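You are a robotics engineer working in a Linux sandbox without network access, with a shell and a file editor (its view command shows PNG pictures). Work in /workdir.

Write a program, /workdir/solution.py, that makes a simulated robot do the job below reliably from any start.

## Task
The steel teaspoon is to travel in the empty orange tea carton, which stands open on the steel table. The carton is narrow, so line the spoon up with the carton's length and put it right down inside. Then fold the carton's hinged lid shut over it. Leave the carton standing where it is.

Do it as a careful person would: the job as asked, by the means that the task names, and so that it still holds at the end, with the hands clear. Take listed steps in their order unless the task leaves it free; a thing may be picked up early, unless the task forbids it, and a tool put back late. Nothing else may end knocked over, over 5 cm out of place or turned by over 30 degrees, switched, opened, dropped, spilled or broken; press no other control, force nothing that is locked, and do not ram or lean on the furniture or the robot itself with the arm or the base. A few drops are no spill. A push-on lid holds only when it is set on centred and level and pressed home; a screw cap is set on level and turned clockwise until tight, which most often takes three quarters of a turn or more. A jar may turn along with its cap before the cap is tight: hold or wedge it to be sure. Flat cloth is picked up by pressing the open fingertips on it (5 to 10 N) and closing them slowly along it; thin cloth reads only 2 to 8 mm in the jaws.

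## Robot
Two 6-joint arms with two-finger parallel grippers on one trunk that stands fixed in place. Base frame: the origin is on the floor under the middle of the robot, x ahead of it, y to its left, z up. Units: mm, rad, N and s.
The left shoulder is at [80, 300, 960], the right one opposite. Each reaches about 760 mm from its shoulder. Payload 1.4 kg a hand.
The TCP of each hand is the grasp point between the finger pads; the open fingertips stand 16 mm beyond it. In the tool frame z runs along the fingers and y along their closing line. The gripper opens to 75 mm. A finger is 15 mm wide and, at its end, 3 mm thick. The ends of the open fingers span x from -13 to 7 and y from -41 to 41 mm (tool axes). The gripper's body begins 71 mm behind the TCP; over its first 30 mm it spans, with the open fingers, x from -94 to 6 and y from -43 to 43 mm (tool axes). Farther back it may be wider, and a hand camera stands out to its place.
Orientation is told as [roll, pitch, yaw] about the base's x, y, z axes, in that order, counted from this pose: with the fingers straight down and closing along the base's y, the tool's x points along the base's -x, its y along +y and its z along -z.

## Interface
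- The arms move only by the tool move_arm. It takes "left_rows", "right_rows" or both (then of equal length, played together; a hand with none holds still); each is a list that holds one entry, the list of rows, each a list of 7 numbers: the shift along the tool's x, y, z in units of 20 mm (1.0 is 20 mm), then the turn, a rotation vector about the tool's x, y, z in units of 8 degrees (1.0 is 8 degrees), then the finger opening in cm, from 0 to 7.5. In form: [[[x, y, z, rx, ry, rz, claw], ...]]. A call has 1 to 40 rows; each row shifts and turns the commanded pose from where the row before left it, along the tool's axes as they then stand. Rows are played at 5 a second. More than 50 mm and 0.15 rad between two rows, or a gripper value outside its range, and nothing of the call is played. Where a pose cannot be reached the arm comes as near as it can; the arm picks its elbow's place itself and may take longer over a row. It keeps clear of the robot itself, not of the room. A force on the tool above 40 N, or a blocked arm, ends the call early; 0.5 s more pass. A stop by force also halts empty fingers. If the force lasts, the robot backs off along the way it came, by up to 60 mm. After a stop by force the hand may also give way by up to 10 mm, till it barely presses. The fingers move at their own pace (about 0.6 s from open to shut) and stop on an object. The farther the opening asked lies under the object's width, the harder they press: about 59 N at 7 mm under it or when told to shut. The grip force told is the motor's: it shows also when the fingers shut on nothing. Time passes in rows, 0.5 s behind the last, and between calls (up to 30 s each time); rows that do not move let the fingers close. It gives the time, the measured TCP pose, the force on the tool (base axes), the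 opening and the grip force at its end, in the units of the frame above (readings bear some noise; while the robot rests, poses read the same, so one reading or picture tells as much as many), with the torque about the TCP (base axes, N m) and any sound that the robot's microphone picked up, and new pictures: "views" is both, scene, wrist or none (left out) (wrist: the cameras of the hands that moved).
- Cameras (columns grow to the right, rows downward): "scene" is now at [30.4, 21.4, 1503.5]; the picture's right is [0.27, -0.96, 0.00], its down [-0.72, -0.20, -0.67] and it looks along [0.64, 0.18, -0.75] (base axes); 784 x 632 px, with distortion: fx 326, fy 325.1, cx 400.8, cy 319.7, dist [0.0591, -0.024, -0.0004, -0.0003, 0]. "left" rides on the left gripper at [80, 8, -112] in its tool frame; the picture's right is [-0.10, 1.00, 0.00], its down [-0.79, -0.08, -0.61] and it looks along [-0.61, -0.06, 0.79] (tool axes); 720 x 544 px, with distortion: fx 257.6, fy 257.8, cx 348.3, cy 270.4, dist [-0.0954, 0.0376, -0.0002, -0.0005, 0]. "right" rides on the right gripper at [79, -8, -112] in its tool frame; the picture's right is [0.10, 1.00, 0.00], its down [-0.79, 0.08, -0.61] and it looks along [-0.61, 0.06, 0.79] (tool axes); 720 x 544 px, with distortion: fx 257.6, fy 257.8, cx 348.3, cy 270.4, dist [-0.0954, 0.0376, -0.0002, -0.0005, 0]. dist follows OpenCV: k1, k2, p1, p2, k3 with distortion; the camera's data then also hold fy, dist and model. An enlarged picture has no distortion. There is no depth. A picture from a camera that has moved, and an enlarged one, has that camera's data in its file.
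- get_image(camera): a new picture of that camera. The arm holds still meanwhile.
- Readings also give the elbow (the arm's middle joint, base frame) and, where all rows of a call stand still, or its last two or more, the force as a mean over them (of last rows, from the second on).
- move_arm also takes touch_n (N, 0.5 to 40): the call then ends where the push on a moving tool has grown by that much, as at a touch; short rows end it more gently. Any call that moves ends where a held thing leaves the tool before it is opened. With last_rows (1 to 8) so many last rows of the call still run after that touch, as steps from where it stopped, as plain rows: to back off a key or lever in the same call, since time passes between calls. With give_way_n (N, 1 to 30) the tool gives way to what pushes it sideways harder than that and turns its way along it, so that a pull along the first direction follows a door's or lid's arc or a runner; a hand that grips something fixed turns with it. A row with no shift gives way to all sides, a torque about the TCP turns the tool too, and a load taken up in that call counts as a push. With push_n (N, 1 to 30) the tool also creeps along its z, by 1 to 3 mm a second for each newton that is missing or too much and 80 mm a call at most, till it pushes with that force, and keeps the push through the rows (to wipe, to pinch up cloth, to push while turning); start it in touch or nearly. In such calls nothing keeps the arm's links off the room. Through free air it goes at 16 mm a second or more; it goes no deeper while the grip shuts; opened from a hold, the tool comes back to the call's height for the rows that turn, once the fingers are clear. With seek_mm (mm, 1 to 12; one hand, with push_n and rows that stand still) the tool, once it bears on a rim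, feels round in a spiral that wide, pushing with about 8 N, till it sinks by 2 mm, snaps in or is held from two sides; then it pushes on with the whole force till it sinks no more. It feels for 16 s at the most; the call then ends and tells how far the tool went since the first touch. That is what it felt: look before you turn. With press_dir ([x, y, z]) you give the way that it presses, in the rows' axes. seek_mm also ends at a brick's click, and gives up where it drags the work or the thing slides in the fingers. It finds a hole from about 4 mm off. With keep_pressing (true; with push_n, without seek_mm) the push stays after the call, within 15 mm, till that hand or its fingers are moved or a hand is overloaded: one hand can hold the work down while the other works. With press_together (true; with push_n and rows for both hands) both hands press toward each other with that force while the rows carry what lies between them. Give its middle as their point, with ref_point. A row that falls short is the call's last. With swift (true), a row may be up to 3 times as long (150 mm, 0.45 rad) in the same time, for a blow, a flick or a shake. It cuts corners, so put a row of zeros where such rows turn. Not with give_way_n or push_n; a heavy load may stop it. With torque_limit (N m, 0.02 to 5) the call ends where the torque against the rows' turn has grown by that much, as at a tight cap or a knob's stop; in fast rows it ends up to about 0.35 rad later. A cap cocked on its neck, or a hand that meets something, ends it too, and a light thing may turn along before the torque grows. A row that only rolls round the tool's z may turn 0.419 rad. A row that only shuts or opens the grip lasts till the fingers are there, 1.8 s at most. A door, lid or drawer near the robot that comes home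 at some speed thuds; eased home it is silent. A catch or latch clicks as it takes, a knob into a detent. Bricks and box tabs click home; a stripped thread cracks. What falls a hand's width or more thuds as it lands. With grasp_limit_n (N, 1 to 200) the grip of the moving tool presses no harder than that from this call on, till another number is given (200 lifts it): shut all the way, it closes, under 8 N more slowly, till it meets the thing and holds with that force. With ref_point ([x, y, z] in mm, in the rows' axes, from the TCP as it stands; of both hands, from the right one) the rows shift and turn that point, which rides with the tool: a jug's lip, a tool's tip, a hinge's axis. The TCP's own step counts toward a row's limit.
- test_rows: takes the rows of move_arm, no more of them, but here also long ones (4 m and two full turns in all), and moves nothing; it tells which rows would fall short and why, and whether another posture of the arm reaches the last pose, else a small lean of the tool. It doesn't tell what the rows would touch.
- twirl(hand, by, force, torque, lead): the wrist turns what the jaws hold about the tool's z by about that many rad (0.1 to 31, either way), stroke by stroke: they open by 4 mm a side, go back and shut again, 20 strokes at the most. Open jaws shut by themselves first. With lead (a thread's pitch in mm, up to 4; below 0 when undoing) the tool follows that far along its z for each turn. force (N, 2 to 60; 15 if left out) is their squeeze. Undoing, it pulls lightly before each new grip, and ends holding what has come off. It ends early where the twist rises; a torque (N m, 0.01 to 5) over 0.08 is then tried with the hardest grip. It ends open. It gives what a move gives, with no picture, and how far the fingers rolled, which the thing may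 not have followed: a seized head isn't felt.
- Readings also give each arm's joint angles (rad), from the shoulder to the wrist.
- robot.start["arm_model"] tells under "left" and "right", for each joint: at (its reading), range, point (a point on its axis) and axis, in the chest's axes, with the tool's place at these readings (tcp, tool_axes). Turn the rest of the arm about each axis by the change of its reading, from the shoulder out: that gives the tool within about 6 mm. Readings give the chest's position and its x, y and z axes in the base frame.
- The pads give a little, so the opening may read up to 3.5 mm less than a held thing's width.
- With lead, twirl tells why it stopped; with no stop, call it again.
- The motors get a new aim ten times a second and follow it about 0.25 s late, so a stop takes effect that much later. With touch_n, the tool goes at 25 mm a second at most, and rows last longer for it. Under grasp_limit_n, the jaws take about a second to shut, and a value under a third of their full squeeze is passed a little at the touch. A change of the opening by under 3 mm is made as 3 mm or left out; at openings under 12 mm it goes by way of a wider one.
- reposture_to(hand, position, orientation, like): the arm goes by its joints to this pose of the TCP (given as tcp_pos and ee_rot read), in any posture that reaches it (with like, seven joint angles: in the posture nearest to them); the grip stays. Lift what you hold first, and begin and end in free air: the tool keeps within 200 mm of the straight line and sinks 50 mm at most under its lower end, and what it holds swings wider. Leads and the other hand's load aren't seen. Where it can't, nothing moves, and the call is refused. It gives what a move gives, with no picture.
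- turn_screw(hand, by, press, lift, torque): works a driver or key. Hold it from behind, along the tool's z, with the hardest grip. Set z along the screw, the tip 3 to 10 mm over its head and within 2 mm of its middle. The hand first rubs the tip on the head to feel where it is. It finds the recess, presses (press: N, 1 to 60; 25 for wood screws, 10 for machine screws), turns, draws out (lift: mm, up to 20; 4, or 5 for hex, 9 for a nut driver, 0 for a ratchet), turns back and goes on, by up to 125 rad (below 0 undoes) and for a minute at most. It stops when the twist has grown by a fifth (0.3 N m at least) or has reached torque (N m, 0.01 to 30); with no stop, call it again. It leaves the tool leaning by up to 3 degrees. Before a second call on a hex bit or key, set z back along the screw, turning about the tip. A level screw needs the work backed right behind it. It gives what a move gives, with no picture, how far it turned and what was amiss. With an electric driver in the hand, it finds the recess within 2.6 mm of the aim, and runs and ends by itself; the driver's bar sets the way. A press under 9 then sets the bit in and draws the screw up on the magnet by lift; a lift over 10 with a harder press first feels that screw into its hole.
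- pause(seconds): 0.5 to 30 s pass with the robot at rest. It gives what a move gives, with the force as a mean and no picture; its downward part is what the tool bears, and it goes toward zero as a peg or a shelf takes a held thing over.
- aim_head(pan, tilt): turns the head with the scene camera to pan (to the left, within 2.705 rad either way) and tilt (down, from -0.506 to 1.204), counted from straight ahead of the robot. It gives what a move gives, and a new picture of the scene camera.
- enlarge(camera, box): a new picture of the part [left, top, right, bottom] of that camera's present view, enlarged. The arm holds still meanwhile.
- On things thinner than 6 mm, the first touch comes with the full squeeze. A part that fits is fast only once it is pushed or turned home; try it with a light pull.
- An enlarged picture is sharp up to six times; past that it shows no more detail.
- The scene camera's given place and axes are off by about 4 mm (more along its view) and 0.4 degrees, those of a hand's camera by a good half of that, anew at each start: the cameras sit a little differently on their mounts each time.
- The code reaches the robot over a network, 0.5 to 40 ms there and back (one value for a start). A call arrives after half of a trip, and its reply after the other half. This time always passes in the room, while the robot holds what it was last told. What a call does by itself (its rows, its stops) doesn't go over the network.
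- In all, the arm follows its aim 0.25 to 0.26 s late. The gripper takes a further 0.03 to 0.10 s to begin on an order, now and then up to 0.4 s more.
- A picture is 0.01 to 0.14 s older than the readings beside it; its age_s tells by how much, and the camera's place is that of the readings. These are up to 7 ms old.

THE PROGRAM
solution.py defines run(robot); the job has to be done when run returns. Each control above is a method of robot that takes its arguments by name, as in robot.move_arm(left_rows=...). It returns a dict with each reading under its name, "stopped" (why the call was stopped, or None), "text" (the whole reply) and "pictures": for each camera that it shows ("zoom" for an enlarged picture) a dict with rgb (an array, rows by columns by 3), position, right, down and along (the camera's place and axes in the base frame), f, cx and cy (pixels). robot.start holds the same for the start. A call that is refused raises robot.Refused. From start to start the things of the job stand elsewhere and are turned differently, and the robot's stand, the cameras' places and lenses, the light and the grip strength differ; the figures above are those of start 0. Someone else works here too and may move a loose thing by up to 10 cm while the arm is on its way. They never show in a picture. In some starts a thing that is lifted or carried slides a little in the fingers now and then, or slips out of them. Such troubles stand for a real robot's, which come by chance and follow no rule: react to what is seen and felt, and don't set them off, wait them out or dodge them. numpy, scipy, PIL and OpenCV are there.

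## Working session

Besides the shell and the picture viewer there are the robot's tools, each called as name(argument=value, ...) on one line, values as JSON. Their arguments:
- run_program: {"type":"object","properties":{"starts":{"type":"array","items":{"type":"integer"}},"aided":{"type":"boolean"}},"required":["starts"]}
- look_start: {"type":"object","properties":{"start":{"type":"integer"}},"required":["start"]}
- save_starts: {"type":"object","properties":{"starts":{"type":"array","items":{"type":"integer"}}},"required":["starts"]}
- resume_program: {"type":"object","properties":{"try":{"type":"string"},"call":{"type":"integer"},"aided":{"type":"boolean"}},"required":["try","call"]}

Start 0 reads:
time_s: 0.0
left_tcp_pos: [306.7, 301.3, 1033.7]
left_ee_rot: [0.009, -0.007, -0.005]
left_contact_force: [-0.1, -0.4, 0.8]
left_torque: [0.04, 0.01, -0.03]
left_grip_width: 75.1
left_gripper_force: 0.0
left_joint angles: [0.002, 0.082, 0.0, 1.525, 1.527, 1.58, -0.003]
left_elbow: [102.0, 300.0, 1223.0]
right_tcp_pos: [238.2, -461.5, 1034.3]
right_ee_rot: [0.0, -0.009, -0.003]
right_contact_force: [0.2, -0.4, 0.6]
right_torque: [0.0, -0.03, -0.03]
right_grip_width: 75.1
right_gripper_force: 0.1
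right_joint angles: [-0.632, 0.023, 0.0, 1.585, 1.527, 1.567, -0.628]
right_elbow: [81.1, -315.1, 1224.1]
chest position: [-0.0, 0.0, 960.0]
chest axes: [[1.0, 0.0, 0.0], [0.0, 1.0, 0.0], [0.0, 0.0, 1.0]]
head pan, tilt: [0.274, 0.843]
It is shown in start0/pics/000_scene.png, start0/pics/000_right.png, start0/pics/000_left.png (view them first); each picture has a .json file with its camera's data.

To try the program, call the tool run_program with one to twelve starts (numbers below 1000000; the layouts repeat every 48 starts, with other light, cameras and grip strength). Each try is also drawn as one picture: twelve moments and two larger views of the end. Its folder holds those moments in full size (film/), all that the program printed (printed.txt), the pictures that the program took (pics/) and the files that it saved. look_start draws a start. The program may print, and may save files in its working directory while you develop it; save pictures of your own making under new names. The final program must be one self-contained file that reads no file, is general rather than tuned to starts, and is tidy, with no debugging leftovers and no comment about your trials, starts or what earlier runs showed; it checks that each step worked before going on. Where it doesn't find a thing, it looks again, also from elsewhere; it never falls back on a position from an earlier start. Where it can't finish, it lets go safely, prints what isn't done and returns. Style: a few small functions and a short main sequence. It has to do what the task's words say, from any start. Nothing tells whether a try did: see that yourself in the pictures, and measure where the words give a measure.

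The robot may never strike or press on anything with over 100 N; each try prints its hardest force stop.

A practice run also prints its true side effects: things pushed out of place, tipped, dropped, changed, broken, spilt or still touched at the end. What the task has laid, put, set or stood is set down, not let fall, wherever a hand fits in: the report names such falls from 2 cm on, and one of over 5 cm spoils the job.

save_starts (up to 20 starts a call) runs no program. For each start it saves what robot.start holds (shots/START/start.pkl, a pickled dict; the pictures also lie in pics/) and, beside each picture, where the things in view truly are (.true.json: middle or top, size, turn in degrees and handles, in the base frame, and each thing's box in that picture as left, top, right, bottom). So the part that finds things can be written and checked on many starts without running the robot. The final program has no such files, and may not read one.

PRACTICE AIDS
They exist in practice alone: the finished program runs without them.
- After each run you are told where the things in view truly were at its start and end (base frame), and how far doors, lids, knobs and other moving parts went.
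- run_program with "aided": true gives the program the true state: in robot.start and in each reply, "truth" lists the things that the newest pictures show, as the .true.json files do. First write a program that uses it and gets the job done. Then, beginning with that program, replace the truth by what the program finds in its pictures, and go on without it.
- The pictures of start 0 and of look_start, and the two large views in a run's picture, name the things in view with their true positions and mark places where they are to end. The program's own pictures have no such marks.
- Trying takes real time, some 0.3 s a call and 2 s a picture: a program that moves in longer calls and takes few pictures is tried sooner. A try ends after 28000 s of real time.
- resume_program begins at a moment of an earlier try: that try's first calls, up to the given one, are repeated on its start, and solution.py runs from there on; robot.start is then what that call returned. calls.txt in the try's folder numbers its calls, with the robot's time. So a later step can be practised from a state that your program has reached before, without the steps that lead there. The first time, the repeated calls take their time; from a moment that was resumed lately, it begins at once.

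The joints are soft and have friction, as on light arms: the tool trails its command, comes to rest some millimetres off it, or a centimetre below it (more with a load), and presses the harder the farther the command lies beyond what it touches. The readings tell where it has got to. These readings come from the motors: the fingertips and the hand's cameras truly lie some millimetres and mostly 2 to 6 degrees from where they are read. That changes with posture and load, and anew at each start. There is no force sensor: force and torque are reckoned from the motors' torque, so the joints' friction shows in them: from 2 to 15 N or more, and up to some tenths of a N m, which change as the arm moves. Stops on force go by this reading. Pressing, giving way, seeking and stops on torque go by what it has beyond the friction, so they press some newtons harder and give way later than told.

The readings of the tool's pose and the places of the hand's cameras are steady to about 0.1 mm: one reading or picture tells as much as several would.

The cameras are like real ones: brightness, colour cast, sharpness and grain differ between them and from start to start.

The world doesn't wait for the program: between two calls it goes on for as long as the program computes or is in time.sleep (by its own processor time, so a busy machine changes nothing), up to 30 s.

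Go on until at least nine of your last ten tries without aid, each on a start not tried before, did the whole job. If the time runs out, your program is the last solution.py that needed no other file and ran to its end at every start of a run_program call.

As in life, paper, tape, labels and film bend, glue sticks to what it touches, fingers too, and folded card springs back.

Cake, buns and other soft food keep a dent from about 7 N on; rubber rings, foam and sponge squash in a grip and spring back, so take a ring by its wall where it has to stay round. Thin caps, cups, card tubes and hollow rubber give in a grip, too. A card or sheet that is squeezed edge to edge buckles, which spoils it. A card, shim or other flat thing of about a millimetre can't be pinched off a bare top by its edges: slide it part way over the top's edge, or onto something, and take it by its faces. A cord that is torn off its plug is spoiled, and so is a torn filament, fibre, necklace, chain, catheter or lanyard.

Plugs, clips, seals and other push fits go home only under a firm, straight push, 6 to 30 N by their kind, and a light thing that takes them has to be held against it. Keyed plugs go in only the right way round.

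```bash
cd /workdir; ls -laR . | head -50; cat start0/pics/*.json; nproc; free -g; python3 -V; pip list 2>/dev/null
```

```text
.:
total 16
drwxr-xr-x  4 agent agent 4096 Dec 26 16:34 .
drwxr-xr-x 22 root  root  4096 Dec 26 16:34 ..
drwxr-xr-x  2 agent agent 4096 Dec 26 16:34 pics
drwxr-xr-x  3 agent agent 4096 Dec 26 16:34 start0

./pics:
total 8
drwxr-xr-x 2 agent agent 4096 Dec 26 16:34 .
drwxr-xr-x 4 agent agent 4096 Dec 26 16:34 ..

./start0:
total 12
drwxr-xr-x 3 agent agent 4096 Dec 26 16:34 .
drwxr-xr-x 4 agent agent 4096 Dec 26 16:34 ..
drwxr-xr-x 2 agent agent 4096 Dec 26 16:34 pics

./start0/pics:
total 1600
drwxr-xr-x 2 agent agent   4096 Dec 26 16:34 .
drwxr-xr-x 3 agent agent   4096 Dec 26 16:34 ..
-rw-r--r-- 1 agent agent    273 Jan  1  1970 000_left.json
-rw-r--r-- 1 agent agent 590629 Jan  1  1970 000_left.png
-rw-r--r-- 1 agent agent    278 Jan  1  1970 000_right.json
-rw-r--r-- 1 agent agent 473364 Jan  1  1970 000_right.png
-rw-r--r-- 1 agent agent    272 Jan  1  1970 000_scene.json
-rw-r--r-- 1 agent agent 546632 Jan  1  1970 000_scene.png
{"position": [225.9, 308.3, 1144.4], "right": [0.105, 0.9944, 0.0102], "down": [0.781, -0.0888, 0.6182], "along": [0.6156, -0.057, -0.786], "f": 257.6, "cx": 348.3, "cy": 270.4, "fy": 257.8, "dist": [-0.0954, 0.0376, -0.0002, -0.0005, 0], "model": "radial", "age_s": 0.093}{"position": [157.5, -469.0, 1147.0], "right": [-0.0926, 0.9957, -0.0005], "down": [0.7822, 0.0731, 0.6188], "along": [0.6161, 0.0568, -0.7856], "f": 257.6, "cx": 348.3, "cy": 270.4, "fy": 257.8, "dist": [-0.0954, 0.0376, -0.0002, -0.0005, 0], "model": "radial", "age_s": 0.093}{"position": [30.4, 21.4, 1503.5], "right": [0.2703, -0.9628, 0.0], "down": [-0.7191, -0.2019, -0.665], "along": [0.6402, 0.1797, -0.7469], "f": 326.0, "cx": 400.8, "cy": 319.7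, "fy": 325.1, "dist": [0.0591, -0.024, -0.0004, -0.0003, 0], "model": "radial", "age_s": 0.095}2
               total        used        free      shared  buff/cache   available
Mem:               3           0           3           0           0           3
Swap:              0           0           0
Python 3.13.15
```

View /workdir/start0/pics/000_scene.png

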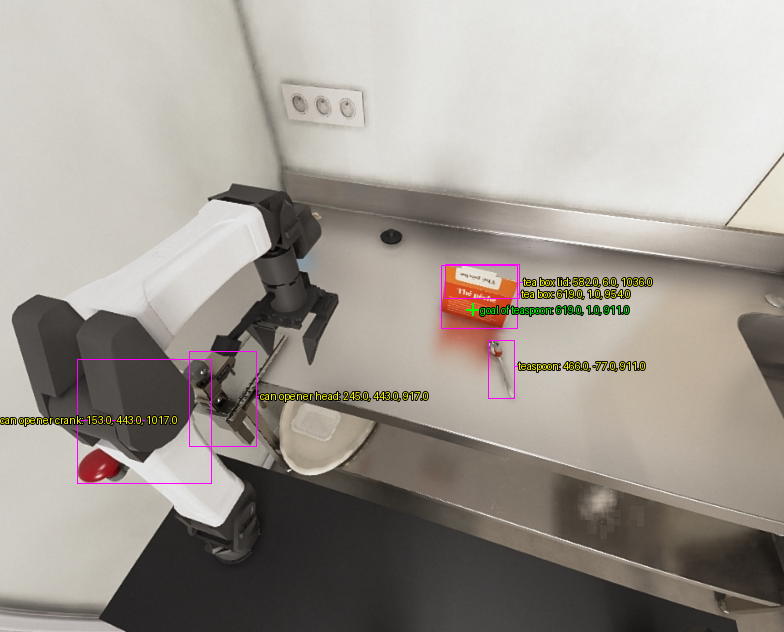

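View /workdir/start0/pics/000_left.png

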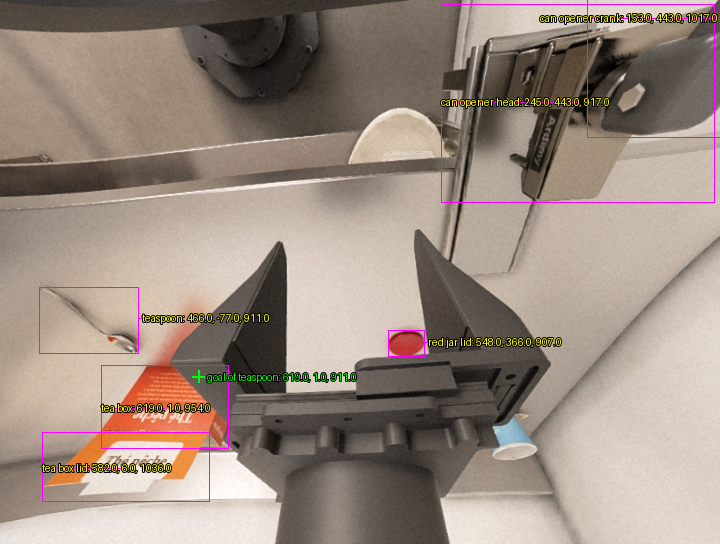

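View /workdir/start0/pics/000_right.png

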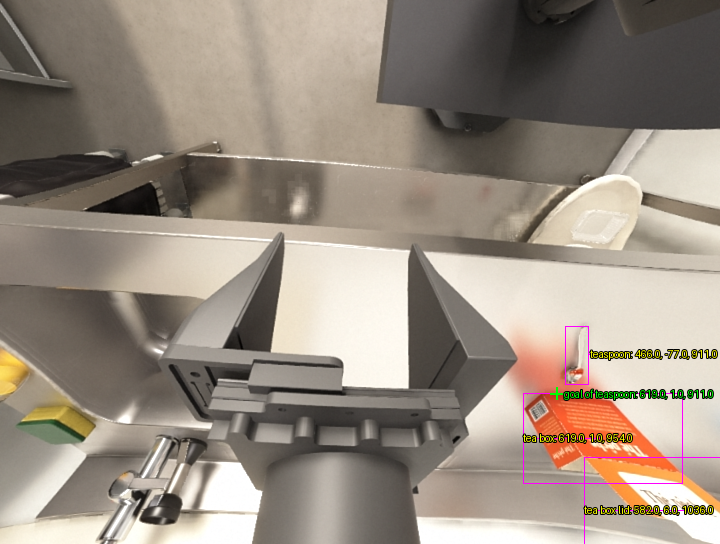

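save_starts(starts=[0,1,2,3,4,5,6,7,8,9,10,11,12,13,14,15,16,17,18,19])

```text
shots/0: start.pkl, pics/000_scene.true.json, pics/000_right.true.json, pics/000_left.true.json
shots/1: start.pkl, pics/000_scene.true.json, pics/000_right.true.json, pics/000_left.true.json
shots/2: start.pkl, pics/000_scene.true.json, pics/000_right.true.json, pics/000_left.true.json
shots/3: start.pkl, pics/000_scene.true.json, pics/000_right.true.json, pics/000_left.true.json
shots/4: start.pkl, pics/000_scene.true.json, pics/000_right.true.json, pics/000_left.true.json
shots/5: start.pkl, pics/000_scene.true.json, pics/000_right.true.json, pics/000_left.true.json
shots/6: start.pkl, pics/000_scene.true.json, pics/000_right.true.json, pics/000_left.true.json
shots/7: start.pkl, pics/000_scene.true.json, pics/000_right.true.json, pics/000_left.true.json
shots/8: start.pkl, pics/000_scene.true.json, pics/000_right.true.json, pics/000_left.true.json
shots/9: start.pkl, pics/000_scene.true.json, pics/000_right.true.json, pics/000_left.true.json
shots/10: start.pkl, pics/000_scene.true.json, pics/000_right.true.json, pics/000_left.true.json
shots/11: start.pkl, pics/000_scene.true.json, pics/000_right.true.json, pics/000_left.true.json
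shots/12: start.pkl, pics/000_scene.true.json, pics/000_right.true.json, pics/000_left.true.json
shots/13: start.pkl, pics/000_scene.true.json, pics/000_right.true.json, pics/000_left.true.json
shots/14: start.pkl, pics/000_scene.true.json, pics/000_right.true.json, pics/000_left.true.json
shots/15: start.pkl, pics/000_scene.true.json, pics/000_right.true.json, pics/000_left.true.json
shots/16: start.pkl, pics/000_scene.true.json, pics/000_right.true.json, pics/000_left.true.json
shots/17: start.pkl, pics/000_scene.true.json, pics/000_right.true.json, pics/000_left.true.json
shots/18: start.pkl, pics/000_scene.true.json, pics/000_right.true.json, pics/000_left.true.json
shots/19: start.pkl, pics/000_scene.true.json, pics/000_right.true.json, pics/000_left.true.json
```

look_start(start=1)

```text
time_s: 0.0
left_tcp_pos: [305.5, 301.6, 1033.0]
left_ee_rot: [0.009, 0.0, -0.003]
left_contact_force: [0.5, 0.4, -0.5]
left_torque: [0.03, 0.02, -0.03]
left_grip_width: 75.0
left_gripper_force: 0.1
left_joint angles: [0.0, 0.084, 0.0, 1.527, 1.531, 1.58, -0.005]
left_elbow: [102.0, 299.8, 1222.8]
right_tcp_pos: [236.8, -462.9, 1034.5]
right_ee_rot: [-0.009, 0.0, -0.004]
right_contact_force: [0.4, -0.4, -0.5]
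right_torque: [0.0, -0.03, -0.01]
right_grip_width: 75.0
right_gripper_force: 0.1
right_joint angles: [-0.632, 0.024, 0.0, 1.585, 1.529, 1.578, -0.628]
right_elbow: [81.0, -316.0, 1223.9]
chest position: [-0.1, 0.0, 959.9]
chest axes: [[1.0, 0.0, 0.0], [0.0, 1.0, 0.0], [0.0, 0.0, 1.0]]
head pan, tilt: [0.349, 0.817]
pictures: runs/002_start1/pics/000_scene.png, runs/002_start1/pics/000_right.png, runs/002_start1/pics/000_left.png
```

save_starts(starts=[20,21,22,23,24,25,26,27,28,29,30,31,32,33,34,35,36,37,38,39])

```text
shots/20: start.pkl, pics/000_scene.true.json, pics/000_right.true.json, pics/000_left.true.json
shots/21: start.pkl, pics/000_scene.true.json, pics/000_right.true.json, pics/000_left.true.json
shots/22: start.pkl, pics/000_scene.true.json, pics/000_right.true.json, pics/000_left.true.json
shots/23: start.pkl, pics/000_scene.true.json, pics/000_right.true.json, pics/000_left.true.json
shots/24: start.pkl, pics/000_scene.true.json, pics/000_right.true.json, pics/000_left.true.json
shots/25: start.pkl, pics/000_scene.true.json, pics/000_right.true.json, pics/000_left.true.json
shots/26: start.pkl, pics/000_scene.true.json, pics/000_right.true.json, pics/000_left.true.json
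shots/27: start.pkl, pics/000_scene.true.json, pics/000_right.true.json, pics/000_left.true.json
shots/28: start.pkl, pics/000_scene.true.json, pics/000_right.true.json, pics/000_left.true.json
shots/29: start.pkl, pics/000_scene.true.json, pics/000_right.true.json, pics/000_left.true.json
shots/30: start.pkl, pics/000_scene.true.json, pics/000_right.true.json, pics/000_left.true.json
shots/31: start.pkl, pics/000_scene.true.json, pics/000_right.true.json, pics/000_left.true.json
shots/32: start.pkl, pics/000_scene.true.json, pics/000_right.true.json, pics/000_left.true.json
shots/33: start.pkl, pics/000_scene.true.json, pics/000_right.true.json, pics/000_left.true.json
shots/34: start.pkl, pics/000_scene.true.json, pics/000_right.true.json, pics/000_left.true.json
shots/35: start.pkl, pics/000_scene.true.json, pics/000_right.true.json, pics/000_left.true.json
shots/36: start.pkl, pics/000_scene.true.json, pics/000_right.true.json, pics/000_left.true.json
shots/37: start.pkl, pics/000_scene.true.json, pics/000_right.true.json, pics/000_left.true.json
shots/38: start.pkl, pics/000_scene.true.json, pics/000_right.true.json, pics/000_left.true.json
shots/39: start.pkl, pics/000_scene.true.json, pics/000_right.true.json, pics/000_left.true.json
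```

save_starts(starts=[40,41,42,43,44,45,46,47,48,49,50,51])

```text
shots/40: start.pkl, pics/000_scene.true.json, pics/000_right.true.json, pics/000_left.true.json
shots/41: start.pkl, pics/000_scene.true.json, pics/000_right.true.json, pics/000_left.true.json
shots/42: start.pkl, pics/000_scene.true.json, pics/000_right.true.json, pics/000_left.true.json
shots/43: start.pkl, pics/000_scene.true.json, pics/000_right.true.json, pics/000_left.true.json
shots/44: start.pkl, pics/000_scene.true.json, pics/000_right.true.json, pics/000_left.true.json
shots/45: start.pkl, pics/000_scene.true.json, pics/000_right.true.json, pics/000_left.true.json
shots/46: start.pkl, pics/000_scene.true.json, pics/000_right.true.json, pics/000_left.true.json
shots/47: start.pkl, pics/000_scene.true.json, pics/000_right.true.json, pics/000_left.true.json
shots/48: start.pkl, pics/000_scene.true.json, pics/000_right.true.json, pics/000_left.true.json
shots/49: start.pkl, pics/000_scene.true.json, pics/000_right.true.json, pics/000_left.true.json
shots/50: start.pkl, pics/000_scene.true.json, pics/000_right.true.json, pics/000_left.true.json
shots/51: start.pkl, pics/000_scene.true.json, pics/000_right.true.json, pics/000_left.true.json
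```

```bash
cd /workdir; ls -R shots/0; cat shots/0/pics/*.true.json; python3 -c "
import pickle, numpy as np
d=pickle.load(open('shots/0/start.pkl','rb'))
for k,v in d.items():
    if k=='pictures':
        for c,p in v.items():
            print(c,{a:(b if a!='rgb' else b.shape) for a,b in p.items()})
    else: print(k,':',v)
import scipy, cv2, PIL
print(np.__version__, scipy.__version__, cv2.__version__, PIL.__version__)
"; python3 -c "import matplotlib; print(matplotlib.__version__)"; python3 -c "import mujoco"; python3 -c "import skimage"
```

```text
shots/0:
pics
start.pkl

shots/0/pics:
000_left.json
000_left.png
000_left.true.json
000_right.json
000_right.png
000_right.true.json
000_scene.json
000_scene.png
000_scene.true.json
{"time_s": 0.0, "things": [{"name": "teaspoon", "centre": [466.0, -77.0, 911.0], "size": [140.0, 29.0, 14.0], "yaw": 22.0, "tilt": 0, "foot_top_z": [904.0, 918.0], "handles": [[448.0, -84.0, 911.0]], "box": [39, 287, 138, 353]}, {"name": "tea box", "centre": [619.0, 1.0, 954.0], "size": [150.0, 58.0, 100.0], "yaw": 84.0, "tilt": 0, "foot_top_z": [904.0, 1004.0], "box": [101, 365, 228, 448]}, {"name": "tea box lid", "centre": [582.0, 6.0, 1036.0], "handles": [[574.0, 12.0, 1067.0]], "moves": "turns", "axis": [-0.11, -0.99, 0.0], "pivot": [590.0, 4.0, 1005.0], "now": 105.0, "shut_open": [0.0, 105.0], "box": [42, 432, 209, 501]}, {"name": "can opener head", "centre": [245.0, 443.0, 917.0], "handles": [[242.0, 443.0, 982.0]], "moves": "slides", "axis": [0.0, 0.0, 1.0], "now": -0.0, "shut_open": [0.0, 100.0], "box": [441, 4, 714, 202]}, {"name": "can opener crank", "centre": [153.0, 443.0, 1017.0], "handles": [[76.0, 443.0, 1040.0]], "moves": "turns", "axis": [0.0, 0.0, -1.0], "pivot": [244.0, 443.0, 1000.0], "now": 0.0, "shut_open": [0.0, 360.0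], "box": [587, -101, 837, 137]}, {"name": "red jar lid", "centre": [548.0, 366.0, 907.0], "size": [53.0, 53.0, 7.0], "yaw": -90.0, "tilt": 0, "foot_top_z": [904.0, 911.0], "box": [388, 330, 424, 356]}]}{"time_s": 0.0, "things": [{"name": "teaspoon", "centre": [466.0, -77.0, 911.0], "size": [140.0, 29.0, 14.0], "yaw": 22.0, "tilt": 0, "foot_top_z": [904.0, 918.0], "handles": [[448.0, -84.0, 911.0]], "box": [565, 326, 588, 384]}, {"name": "tea box", "centre": [619.0, 1.0, 954.0], "size": [150.0, 58.0, 100.0], "yaw": 84.0, "tilt": 0, "foot_top_z": [904.0, 1004.0], "box": [523, 393, 682, 483]}, {"name": "tea box lid", "centre": [582.0, 6.0, 1036.0], "handles": [[574.0, 12.0, 1067.0]], "moves": "turns", "axis": [-0.11, -0.99, 0.0], "pivot": [590.0, 4.0, 1005.0], "now": 105.0, "shut_open": [0.0, 105.0], "box": [584, 457, 789, 566]}, {"name": "can opener head", "centre": [245.0, 443.0, 917.0], "handles": [[242.0, 443.0, 982.0]], "moves": "slides", "axis": [0.0, 0.0, 1.0], "now": -0.0, "shut_open": [0.0, 100.0]}, {"name": "can opener crank", "centre": [153.0, 443.0, 1017.0], "handles": [[76.0, 443.0, 1040.0]], "moves": "turns", "axis": [0.0, 0.0, -1.0], "pivot": [244.0, 443.0, 1000.0], "now": 0.0, "shut_open": [0.0, 360.0]}, {"name": "red jar lid", "centre": [548.0, 366.0, 907.0], "size": [53.0, 53.0, 7.0], "yaw": -90.0, "tilt": 0, "foot_top_z": [904.0, 911.0]}]}{"time_s": 0.0, "things": [{"name": "teaspoon", "centre": [466.0, -77.0, 911.0], "size": [140.0, 29.0, 14.0], "yaw": 22.0, "tilt": 0, "foot_top_z": [904.0, 918.0], "handles": [[448.0, -84.0, 911.0]], "box": [488, 340, 514, 398]}, {"name": "tea box", "centre": [619.0, 1.0, 954.0], "size": [150.0, 58.0, 100.0], "yaw": 84.0, "tilt": 0, "foot_top_z": [904.0, 1004.0], "box": [441, 265, 517, 328]}, {"name": "tea box lid", "centre":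 [582.0, 6.0, 1036.0], "handles": [[574.0, 12.0, 1067.0]], "moves": "turns", "axis": [-0.11, -0.99, 0.0], "pivot": [590.0, 4.0, 1005.0], "now": 105.0, "shut_open": [0.0, 105.0], "box": [445, 264, 519, 298]}, {"name": "can opener head", "centre": [245.0, 443.0, 917.0], "handles": [[242.0, 443.0, 982.0]], "moves": "slides", "axis": [0.0, 0.0, 1.0], "now": -0.0, "shut_open": [0.0, 100.0], "box": [189, 351, 256, 446]}, {"name": "can opener crank", "centre": [153.0, 443.0, 1017.0], "handles": [[76.0, 443.0, 1040.0]], "moves": "turns", "axis": [0.0, 0.0, -1.0], "pivot": [244.0, 443.0, 1000.0], "now": 0.0, "shut_open": [0.0, 360.0], "box": [77, 359, 211, 483]}, {"name": "red jar lid", "centre": [548.0, 366.0, 907.0], "size": [53.0, 53.0, 7.0], "yaw": -90.0, "tilt": 0, "foot_top_z": [904.0, 911.0]}]}stopped : None
text : time_s: 0.0
left_tcp_pos: [306.7, 301.3, 1033.7]
left_ee_rot: [0.009, -0.007, -0.005]
left_contact_force: [-0.1, -0.4, 0.8]
left_torque: [0.04, 0.01, -0.03]
left_grip_width: 75.1
left_gripper_force: 0.0
left_joint angles: [0.002, 0.082, 0.0, 1.525, 1.527, 1.58, -0.003]
left_elbow: [102.0, 300.0, 1223.0]
right_tcp_pos: [238.2, -461.5, 1034.3]
right_ee_rot: [0.0, -0.009, -0.003]
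right_contact_force: [0.2, -0.4, 0.6]
right_torque: [0.0, -0.03, -0.03]
right_grip_width: 75.1
right_gripper_force: 0.1
right_joint angles: [-0.632, 0.023, 0.0, 1.585, 1.527, 1.567, -0.628]
right_elbow: [81.1, -315.1, 1224.1]
chest position: [-0.0, 0.0, 960.0]
chest axes: [[1.0, 0.0, 0.0], [0.0, 1.0, 0.0], [0.0, 0.0, 1.0]]
head pan, tilt: [0.274, 0.843]
time_s : 0.0
left_tcp_pos : [306.7, 301.3, 1033.7]
left_ee_rot : [0.009, -0.007, -0.005]
left_contact_force : [-0.1, -0.4, 0.8]
left_torque : [0.04, 0.01, -0.03]
left_grip_width : 75.1
left_gripper_force : 0.0
left_joint angles : [0.002, 0.082, 0.0, 1.525, 1.527, 1.58, -0.003]
left_elbow : [102.0, 300.0, 1223.0]
right_tcp_pos : [238.2, -461.5, 1034.3]
right_ee_rot : [0.0, -0.009, -0.003]
right_contact_force : [0.2, -0.4, 0.6]
right_torque : [0.0, -0.03, -0.03]
right_grip_width : 75.1
right_gripper_force : 0.1
right_joint angles : [-0.632, 0.023, 0.0, 1.585, 1.527, 1.567, -0.628]
right_elbow : [81.1, -315.1, 1224.1]
chest position : [-0.0, 0.0, 960.0]
chest axes : [[1.0, 0.0, 0.0], [0.0, 1.0, 0.0], [0.0, 0.0, 1.0]]
head pan, tilt : [0.274, 0.843]
scene {'position': array([  30.4,   21.4, 1503.5]), 'right': array([ 0.2703, -0.9628,  0.    ]), 'down': array([-0.7191, -0.2019, -0.665 ]), 'along': array([ 0.6402,  0.1797, -0.7469]), 'f': 326.0, 'cx': 400.8, 'cy': 319.7, 'fy': 325.1, 'dist': array([ 0.0591, -0.024 , -0.0004, -0.0003,  0.    ]), 'model': 'radial', 'age_s': 0.095, 'rgb': (632, 784, 3)}
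right {'position': array([ 157.5, -469. , 1147. ]), 'right': array([-9.260e-02,  9.957e-01, -5.000e-04]), 'down': array([0.7822, 0.0731, 0.6188]), 'along': array([ 0.6161,  0.0568, -0.7856]), 'f': 257.6, 'cx': 348.3, 'cy': 270.4, 'fy': 257.8, 'dist': array([-0.0954,  0.0376, -0.0002, -0.0005,  0.    ]), 'model': 'radial', 'age_s': 0.093, 'rgb': (544, 720, 3)}
left {'position': array([ 225.9,  308.3, 1144.4]), 'right': array([0.105 , 0.9944, 0.0102]), 'down': array([ 0.781 , -0.0888,  0.6182]), 'along': array([ 0.6156, -0.057 , -0.786 ]), 'f': 257.6, 'cx': 348.3, 'cy': 270.4, 'fy': 257.8, 'dist': array([-0.0954,  0.0376, -0.0002, -0.0005,  0.    ]), 'model': 'radial', 'age_s': 0.093, 'rgb': (544, 720, 3)}
arm_model : {'left': {'at': [0.00209, 0.08273, 0.0, 1.52472, 1.52646, 1.57935, -0.00384], 'range': [[-2.58309, 3.01942], [-1.53589, 2.05949], [0.0, 0.0], [0.03491, 3.05433], [-1.53589, 1.53589], [0.03491, 3.10669], [-2.05949, 2.05949]], 'point': [[60.0, 300.0, -40.9], [80.0, 299.9, 0.0], [80.0, 299.9, 0.0], [101.8, 299.9, 263.1], [348.9, 299.4, 314.1], [388.9, 299.3, 240.4], [349.7, 299.7, 204.8]], 'axis': [[0.0, 0.0, -1.0], [0.0021, 1.0, 0.0], [0.0, 0.0, 0.0], [0.0021, 1.0, 0.0], [0.0021, 1.0, 0.0], [1.0, -0.0021, 0.0077], [-0.0077, -0.0086, 0.9999]], 'slides': [False, False, False, False, False, False, False], 'tcp': [306.7, 301.1, 73.5], 'tool_axes': [[-1.0, 0.0059, -0.0077], [0.0059, 0.9999, 0.0087], [0.0077, 0.0086, -0.9999]]}, 'right': {'at': [-0.63216, 0.02321, 0.0, 1.58406, 1.52769, 1.56643, -0.62867], 'range': [[-2.58309, 3.01942], [-1.53589, 2.05949], [0.0, 0.0], [0.03491, 3.05433], [-1.53589, 1.53589], [0.03491, 3.10669], [-2.05949, 2.05949]], 'point': [[60.0, -300.0, -40.9], [76.2, -311.8, 0.0], [76.2, -311.8, 0.0], [81.1, -315.4, 263.9], [280.4, -461.4, 315.0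], [312.6, -485.0, 241.2], [281.1, -461.7, 205.7]], 'axis': [[0.0, 0.0, 1.0], [0.5908, 0.8068, 0.0], [0.0, 0.0, 0.0], [0.5908, 0.8068, 0.0], [0.5908, 0.8068, 0.0], [-0.8068, 0.5908, -0.0066], [0.0079, -0.0004, -1.0]], 'slides': [False, False, False, False, False, False, False], 'tcp': [238.1, -461.6, 74.3], 'tool_axes': [[-1.0, 0.0034, -0.0079], [0.0034, 1.0, -0.0004], [0.0079, -0.0004, -1.0]]}}
2.3.5 1.16.1 4.12.0 12.3.0Traceback (most recent call last):
  File "<string>", line 1, in <module>
    import matplotlib; print(matplotlib.__version__)
    ^^^^^^^^^^^^^^^^^
ModuleNotFoundError: No module named 'matplotlib'
Traceback (most recent call last):
  File "<string>", line 1, in <module>
    import skimage
ModuleNotFoundError: No module named 'skimage'
```

```bash
cd /workdir; cat > summ.py <<'E'
import json,pickle,glob
for s in range(52):
    th={}
    for c in ['scene','left','right']:
        for t in json.load(open(f'shots/{s}/pics/000_{c}.true.json'))['things']:
            th.setdefault(t['name'],t)
    d=pickle.load(open(f'shots/{s}/start.pkl','rb'))
    sp=th['teaspoon'];b=th['tea box'];l=th['tea box lid']
    print(s,'spoon',sp['centre'],sp['size'],sp['yaw'],'box',b['centre'],b['size'],b['yaw'],'lid',l['pivot'],l['axis'],l['now'],l['shut_open'],[ (k,v['centre']) for k,v in th.items() if k not in('teaspoon','tea box','tea box lid','can opener crank')])
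E
python3 summ.py | sed 's/\.0\b//g'
```

```text
0 spoon [466, -77, 911] [140, 29, 14] 22 box [619, 1, 954] [150, 58, 100] 84 lid [590, 4, 1005] [-0.11, -0.99, 0] 105 [0, 105] [('can opener head', [245, 443, 917]), ('red jar lid', [548, 366, 907])]
1 spoon [442, -10, 911] [140, 29, 14] -159 box [668, 157, 954] [150, 58, 100] 45 lid [647, 177, 1005] [-0.7, -0.71, 0] 105 [0, 105] [('red jar lid', [596, 450, 907]), ('can opener head', [245, 693, 917])]
2 spoon [508, -265, 911] [140, 29, 14] 79 box [545, -66, 954] [150, 58, 100] -167 lid [552, -94, 1005] [0.97, 0.23, 0] 105 [0, 105] [('red jar lid', [598, 217, 907]), ('can opener head', [295, 643, 917])]
3 spoon [672, -182, 911] [140, 29, 14] 128 box [631, 95, 954] [150, 58, 100] 42 lid [612, 117, 1005] [-0.74, -0.67, 0] 105 [0, 105] [('can opener head', [295, 643, 917]), ('red jar lid', [727, 400, 907])]
4 spoon [456, 93, 911] [140, 29, 14] 12 box [625, 86, 954] [150, 58, 100] 136 lid [605, 65, 1005] [0.72, -0.7, 0] 105 [0, 105] [('red jar lid', [548, 525, 907]), ('can opener head', [245, 693, 917])]
5 spoon [575, -11, 911] [140, 29, 14] -110 box [534, 211, 954] [150, 58, 100] -128 lid [557, 193, 1005] [0.62, 0.79, 0] 105 [0, 105] [('can opener head', [345, 643, 917]), ('red jar lid', [648, 466, 907])]
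6 spoon [435, -253, 911] [140, 29, 14] 61 box [510, -16, 954] [150, 58, 100] 90 lid [481, -16, 1005] [0, -1, 0] 105 [0, 105] [('red jar lid', [598, 287, 907]), ('can opener head', [295, 643, 917])]
7 spoon [383, -135, 911] [140, 29, 14] 59 box [436, 138, 954] [150, 58, 100] -108 lid [464, 129, 1005] [0.3, 0.95, 0] 105 [0, 105] [('red jar lid', [363, 450, 907]), ('can opener head', [245, 693, 917])]
8 spoon [680, -126, 911] [140, 29, 14] -26 box [635, 134, 954] [150, 58, 100] 49 lid [613, 153, 1005] [-0.65, -0.76, 0] 105 [0, 105] [('red jar lid', [619, 450, 907]), ('can opener head', [495, 693, 917])]
9 spoon [542, -137, 911] [140, 29, 14] 84 box [593, 121, 954] [150, 58, 100] -124 lid [617, 105, 1005] [0.56, 0.83, 0] 105 [0, 105] [('can opener head', [345, 543, 917]), ('red jar lid', [648, 391, 907])]
10 spoon [630, -180, 911] [140, 29, 14] 34 box [538, 52, 954] [150, 58, 100] 59 lid [513, 67, 1005] [-0.51, -0.86, 0] 105 [0, 105] [('can opener head', [345, 543, 917]), ('red jar lid', [563, 300, 907])]
11 spoon [723, -144, 911] [140, 29, 14] -13 box [553, 116, 954] [150, 58, 100] 103 lid [525, 110, 1005] [0.22, -0.98, 0] 105 [0, 105] [('can opener head', [345, 443, 917]), ('silver drive wheel', [370, 443, 953]), ('red jar lid', [648, 317, 907])]
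12 spoon [642, -133, 911] [140, 29, 14] 36 box [494, -1, 954] [150, 58, 100] 31 lid [479, 24, 1005] [-0.85, -0.52, 0] 105 [0, 105] [('silver drive wheel', [270, 543, 953]), ('can opener head', [245, 543, 917]), ('red jar lid', [548, 374, 907])]
13 spoon [737, -118, 911] [140, 29, 14] 106 box [587, 118, 954] [150, 58, 100] -91 lid [616, 118, 1005] [0.01, 1, 0] 105 [0, 105] [('red jar lid', [699, 400, 907]), ('can opener head', [445, 643, 917])]
14 spoon [489, -83, 911] [140, 29, 14] -19 box [639, 249, 954] [150, 58, 100] -76 lid [667, 256, 1005] [-0.25, 0.97, 0] 105 [0, 105] [('can opener head', [295, 643, 917]), ('red jar lid', [598, 516, 907])]
15 spoon [575, -138, 911] [140, 29, 14] -103 box [471, 168, 954] [150, 58, 100] -169 lid [477, 140, 1005] [0.98, 0.2, 0] 105 [0, 105] [('red jar lid', [507, 350, 907]), ('silver drive wheel', [270, 593, 953]), ('can opener head', [245, 593, 917])]
16 spoon [619, -24, 911] [140, 29, 14] 81 box [490, 32, 954] [150, 58, 100] -172 lid [494, 3, 1005] [0.99, 0.13, 0] 105 [0, 105] [('red jar lid', [598, 338, 907])]
17 spoon [580, -127, 911] [140, 29, 14] 28 box [761, 46, 954] [150, 58, 100] 151 lid [747, 21, 1005] [0.87, -0.48, 0] 105 [0, 105] [('can opener head', [245, 593, 917]), ('red jar lid', [668, 350, 907])]
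18 spoon [492, 1, 911] [140, 29, 14] -48 box [416, 179, 954] [150, 58, 100] -55 lid [440, 196, 1005] [-0.58, 0.81, 0] 105 [0, 105] [('can opener head', [245, 643, 917])]
19 spoon [474, -210, 911] [140, 29, 14] -124 box [573, 195, 954] [150, 58, 100] -154 lid [586, 169, 1005] [0.9, 0.43, 0] 105 [0, 105] [('red jar lid', [592, 400, 907]), ('can opener head', [245, 643, 917])]
20 spoon [456, -234, 911] [140, 29, 14] 57 box [531, -30, 954] [150, 58, 100] -7 lid [534, -1, 1005] [-0.99, 0.12, 0] 105 [0, 105] [('red jar lid', [548, 339, 907]), ('can opener head', [245, 643, 917])]
21 spoon [495, -163, 911] [140, 29, 14] -125 box [725, 6, 954] [150, 58, 100] 139 lid [706, -16, 1005] [0.76, -0.65, 0] 105 [0, 105] [('red jar lid', [628, 400, 907]), ('can opener head', [245, 643, 917]), ('dish brush', [465, -590, 733])]
22 spoon [686, -66, 911] [140, 29, 14] -103 box [573, 191, 954] [150, 58, 100] -57 lid [597, 207, 1005] [-0.55, 0.83, 0] 105 [0, 105] [('red jar lid', [598, 407, 907])]
23 spoon [498, -189, 911] [140, 29, 14] -40 box [581, 154, 954] [150, 58, 100] -143 lid [598, 131, 1005] [0.8, 0.6, 0] 105 [0, 105] [('red jar lid', [506, 400, 907]), ('can opener head', [345, 643, 917])]
24 spoon [673, -21, 911] [140, 29, 14] -179 box [514, 42, 954] [150, 58, 100] 127 lid [491, 25, 1005] [0.6, -0.8, 0] 105 [0, 105] [('red jar lid', [648, 361, 907]), ('can opener head', [345, 643, 917])]
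25 spoon [458, -65, 911] [140, 29, 14] -17 box [650, 70, 954] [150, 58, 100] 150 lid [635, 45, 1005] [0.86, -0.51, 0] 105 [0, 105] [('red jar lid', [566, 400, 907]), ('can opener head', [345, 643, 917])]
26 spoon [437, -188, 911] [140, 29, 14] 144 box [472, 83, 954] [150, 58, 100] -60 lid [497, 97, 1005] [-0.5, 0.87, 0] 105 [0, 105] [('red jar lid', [548, 282, 907]), ('can opener head', [245, 643, 917])]
27 spoon [499, -91, 911] [140, 29, 14] 82 box [560, 66, 954] [150, 58, 100] -152 lid [574, 40, 1005] [0.88, 0.47, 0] 105 [0, 105] [('red jar lid', [566, 350, 907]), ('can opener head', [395, 593, 917])]
28 spoon [541, -221, 911] [140, 29, 14] -33 box [635, 66, 954] [150, 58, 100] -44 lid [655, 87, 1005] [-0.72, 0.7, 0] 105 [0, 105] [('red jar lid', [548, 306, 907]), ('dish soap bottle', [595, -730, 1029])]
29 spoon [612, -287, 911] [140, 29, 14] 25 box [509, -86, 954] [150, 58, 100] -104 lid [537, -93, 1005] [0.23, 0.97, 0] 105 [0, 105] [('red jar lid', [598, 263, 907]), ('can opener head', [295, 643, 917])]
30 spoon [502, -272, 911] [140, 29, 14] 83 box [520, 41, 954] [150, 58, 100] 67 lid [493, 52, 1005] [-0.39, -0.92, 0] 105 [0, 105] [('red jar lid', [598, 306, 907]), ('can opener head', [295, 643, 917])]
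31 spoon [369, -157, 911] [140, 29, 14] -170 box [555, 160, 954] [150, 58, 100] -128 lid [578, 142, 1005] [0.61, 0.79, 0] 105 [0, 105] [('red jar lid', [419, 450, 907]), ('can opener head', [245, 693, 917])]
32 spoon [554, -162, 911] [140, 29, 14] 157 box [511, 86, 954] [150, 58, 100] -135 lid [532, 66, 1005] [0.71, 0.71, 0] 105 [0, 105] [('can opener head', [345, 643, 917]), ('red jar lid', [648, 453, 907])]
33 spoon [631, -124, 911] [140, 29, 14] 116 box [581, 59, 954] [150, 58, 100] 14 lid [574, 87, 1005] [-0.97, -0.24, 0] 105 [0, 105] [('can opener head', [245, 643, 917]), ('red jar lid', [679, 400, 907])]
34 spoon [434, -212, 911] [140, 29, 14] -166 box [584, -26, 954] [150, 58, 100] 52 lid [561, -8, 1005] [-0.62, -0.79, 0] 105 [0, 105] [('red jar lid', [548, 199, 907]), ('can opener head', [245, 593, 917])]
35 spoon [401, -216, 911] [140, 29, 14] -18 box [433, 97, 954] [150, 58, 100] 173 lid [429, 68, 1005] [0.99, -0.13, 0] 105 [0, 105] [('red jar lid', [487, 400, 907]), ('can opener head', [295, 643, 917])]
36 spoon [526, -222, 911] [140, 29, 14] -132 box [532, 120, 954] [150, 58, 100] -60 lid [557, 135, 1005] [-0.5, 0.86, 0] 105 [0, 105] [('red jar lid', [548, 334, 907]), ('can opener head', [245, 693, 917])]
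37 spoon [666, -126, 911] [140, 29, 14] 9 box [622, 86, 954] [150, 58, 100] -5 lid [625, 115, 1005] [-1, 0.09, 0] 105 [0, 105] [('can opener head', [295, 593, 917]), ('red jar lid', [718, 350, 907])]
38 spoon [580, -2, 911] [140, 29, 14] -16 box [477, 327, 954] [150, 58, 100] 132 lid [455, 308, 1005] [0.67, -0.75, 0] 105 [0, 105] [('red jar lid', [548, 599, 907]), ('can opener head', [245, 693, 917])]
39 spoon [770, -133, 911] [140, 29, 14] 23 box [635, 43, 954] [150, 58, 100] -83 lid [664, 47, 1005] [-0.12, 0.99, 0] 105 [0, 105] [('silver drive wheel', [270, 543, 953]), ('can opener head', [245, 543, 917])]
40 spoon [437, -48, 911] [140, 29, 14] 63 box [496, 222, 954] [150, 58, 100] -165 lid [503, 194, 1005] [0.97, 0.25, 0] 105 [0, 105] [('silver drive wheel', [270, 593, 953]), ('can opener head', [245, 593, 917]), ('red jar lid', [548, 511, 907])]
41 spoon [600, -75, 911] [140, 29, 14] 60 box [547, 143, 954] [150, 58, 100] 108 lid [519, 134, 1005] [0.3, -0.95, 0] 105 [0, 105] [('red jar lid', [623, 400, 907]), ('can opener head', [445, 643, 917])]
42 spoon [479, -99, 911] [140, 29, 14] -73 box [709, 45, 954] [150, 58, 100] 86 lid [680, 47, 1005] [-0.07, -1, 0] 105 [0, 105] [('can opener head', [295, 593, 917]), ('red jar lid', [598, 428, 907])]
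43 spoon [531, -185, 911] [140, 29, 14] 151 box [496, 11, 954] [150, 58, 100] -17 lid [504, 39, 1005] [-0.96, 0.29, 0] 105 [0, 105] [('red jar lid', [456, 400, 907]), ('can opener head', [245, 643, 917])]
44 spoon [592, -198, 911] [140, 29, 14] -105 box [555, 51, 954] [150, 58, 100] 177 lid [553, 22, 1005] [1, -0.06, 0] 105 [0, 105] [('can opener head', [295, 593, 917]), ('red jar lid', [598, 287, 907])]
45 spoon [514, -61, 911] [140, 29, 14] -108 box [610, 122, 954] [150, 58, 100] -94 lid [639, 120, 1005] [0.07, 1, 0] 105 [0, 105] [('red jar lid', [581, 450, 907]), ('can opener head', [395, 693, 917])]
46 spoon [506, 20, 911] [140, 29, 14] -62 box [651, 207, 954] [150, 58, 100] -112 lid [678, 196, 1005] [0.37, 0.93, 0] 105 [0, 105] [('dish brush', [465, -540, 733]), ('red jar lid', [548, 612, 907]), ('can opener head', [245, 693, 917])]
47 spoon [689, -105, 911] [140, 29, 14] -115 box [644, 63, 954] [150, 58, 100] -97 lid [673, 60, 1005] [0.12, 0.99, 0] 105 [0, 105] [('can opener head', [295, 643, 917]), ('red jar lid', [740, 400, 907])]
48 spoon [466, -77, 911] [140, 29, 14] 22 box [619, 1, 954] [150, 58, 100] 84 lid [590, 4, 1005] [-0.11, -0.99, 0] 105 [0, 105] [('can opener head', [245, 443, 917]), ('red jar lid', [548, 366, 907])]
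49 spoon [442, -10, 911] [140, 29, 14] -159 box [668, 157, 954] [150, 58, 100] 45 lid [647, 177, 1005] [-0.7, -0.71, 0] 105 [0, 105] [('red jar lid', [596, 450, 907]), ('dish brush', [465, -540, 733]), ('can opener head', [245, 693, 917])]
50 spoon [508, -265, 911] [140, 29, 14] 79 box [545, -66, 954] [150, 58, 100] -167 lid [552, -94, 1005] [0.97, 0.23, 0] 105 [0, 105] [('red jar lid', [598, 217, 907]), ('can opener head', [295, 643, 917])]
51 spoon [672, -182, 911] [140, 29, 14] 128 box [631, 95, 954] [150, 58, 100] 42 lid [612, 117, 1005] [-0.74, -0.67, 0] 105 [0, 105] [('can opener head', [295, 643, 917]), ('red jar lid', [727, 400, 907])]
```

```bash
cd /workdir; mkdir -p view; python3 -c "
from PIL import Image, ImageDraw
for k in range(2):
    M=Image.new('RGB',(4*490,3*395))
    for i in range(12):
        s=k*12+i
        im=Image.open(f'shots/{s}/pics/000_scene.png').convert('RGB').resize((490,395),Image.LANCZOS)
        ImageDraw.Draw(im).text((5,5),str(s),fill=(255,0,0))
        M.paste(im,((i%4)*490,(i//4)*395))
    M.save(f'view/m{k}.png')
"
```

```text
(no output)
```

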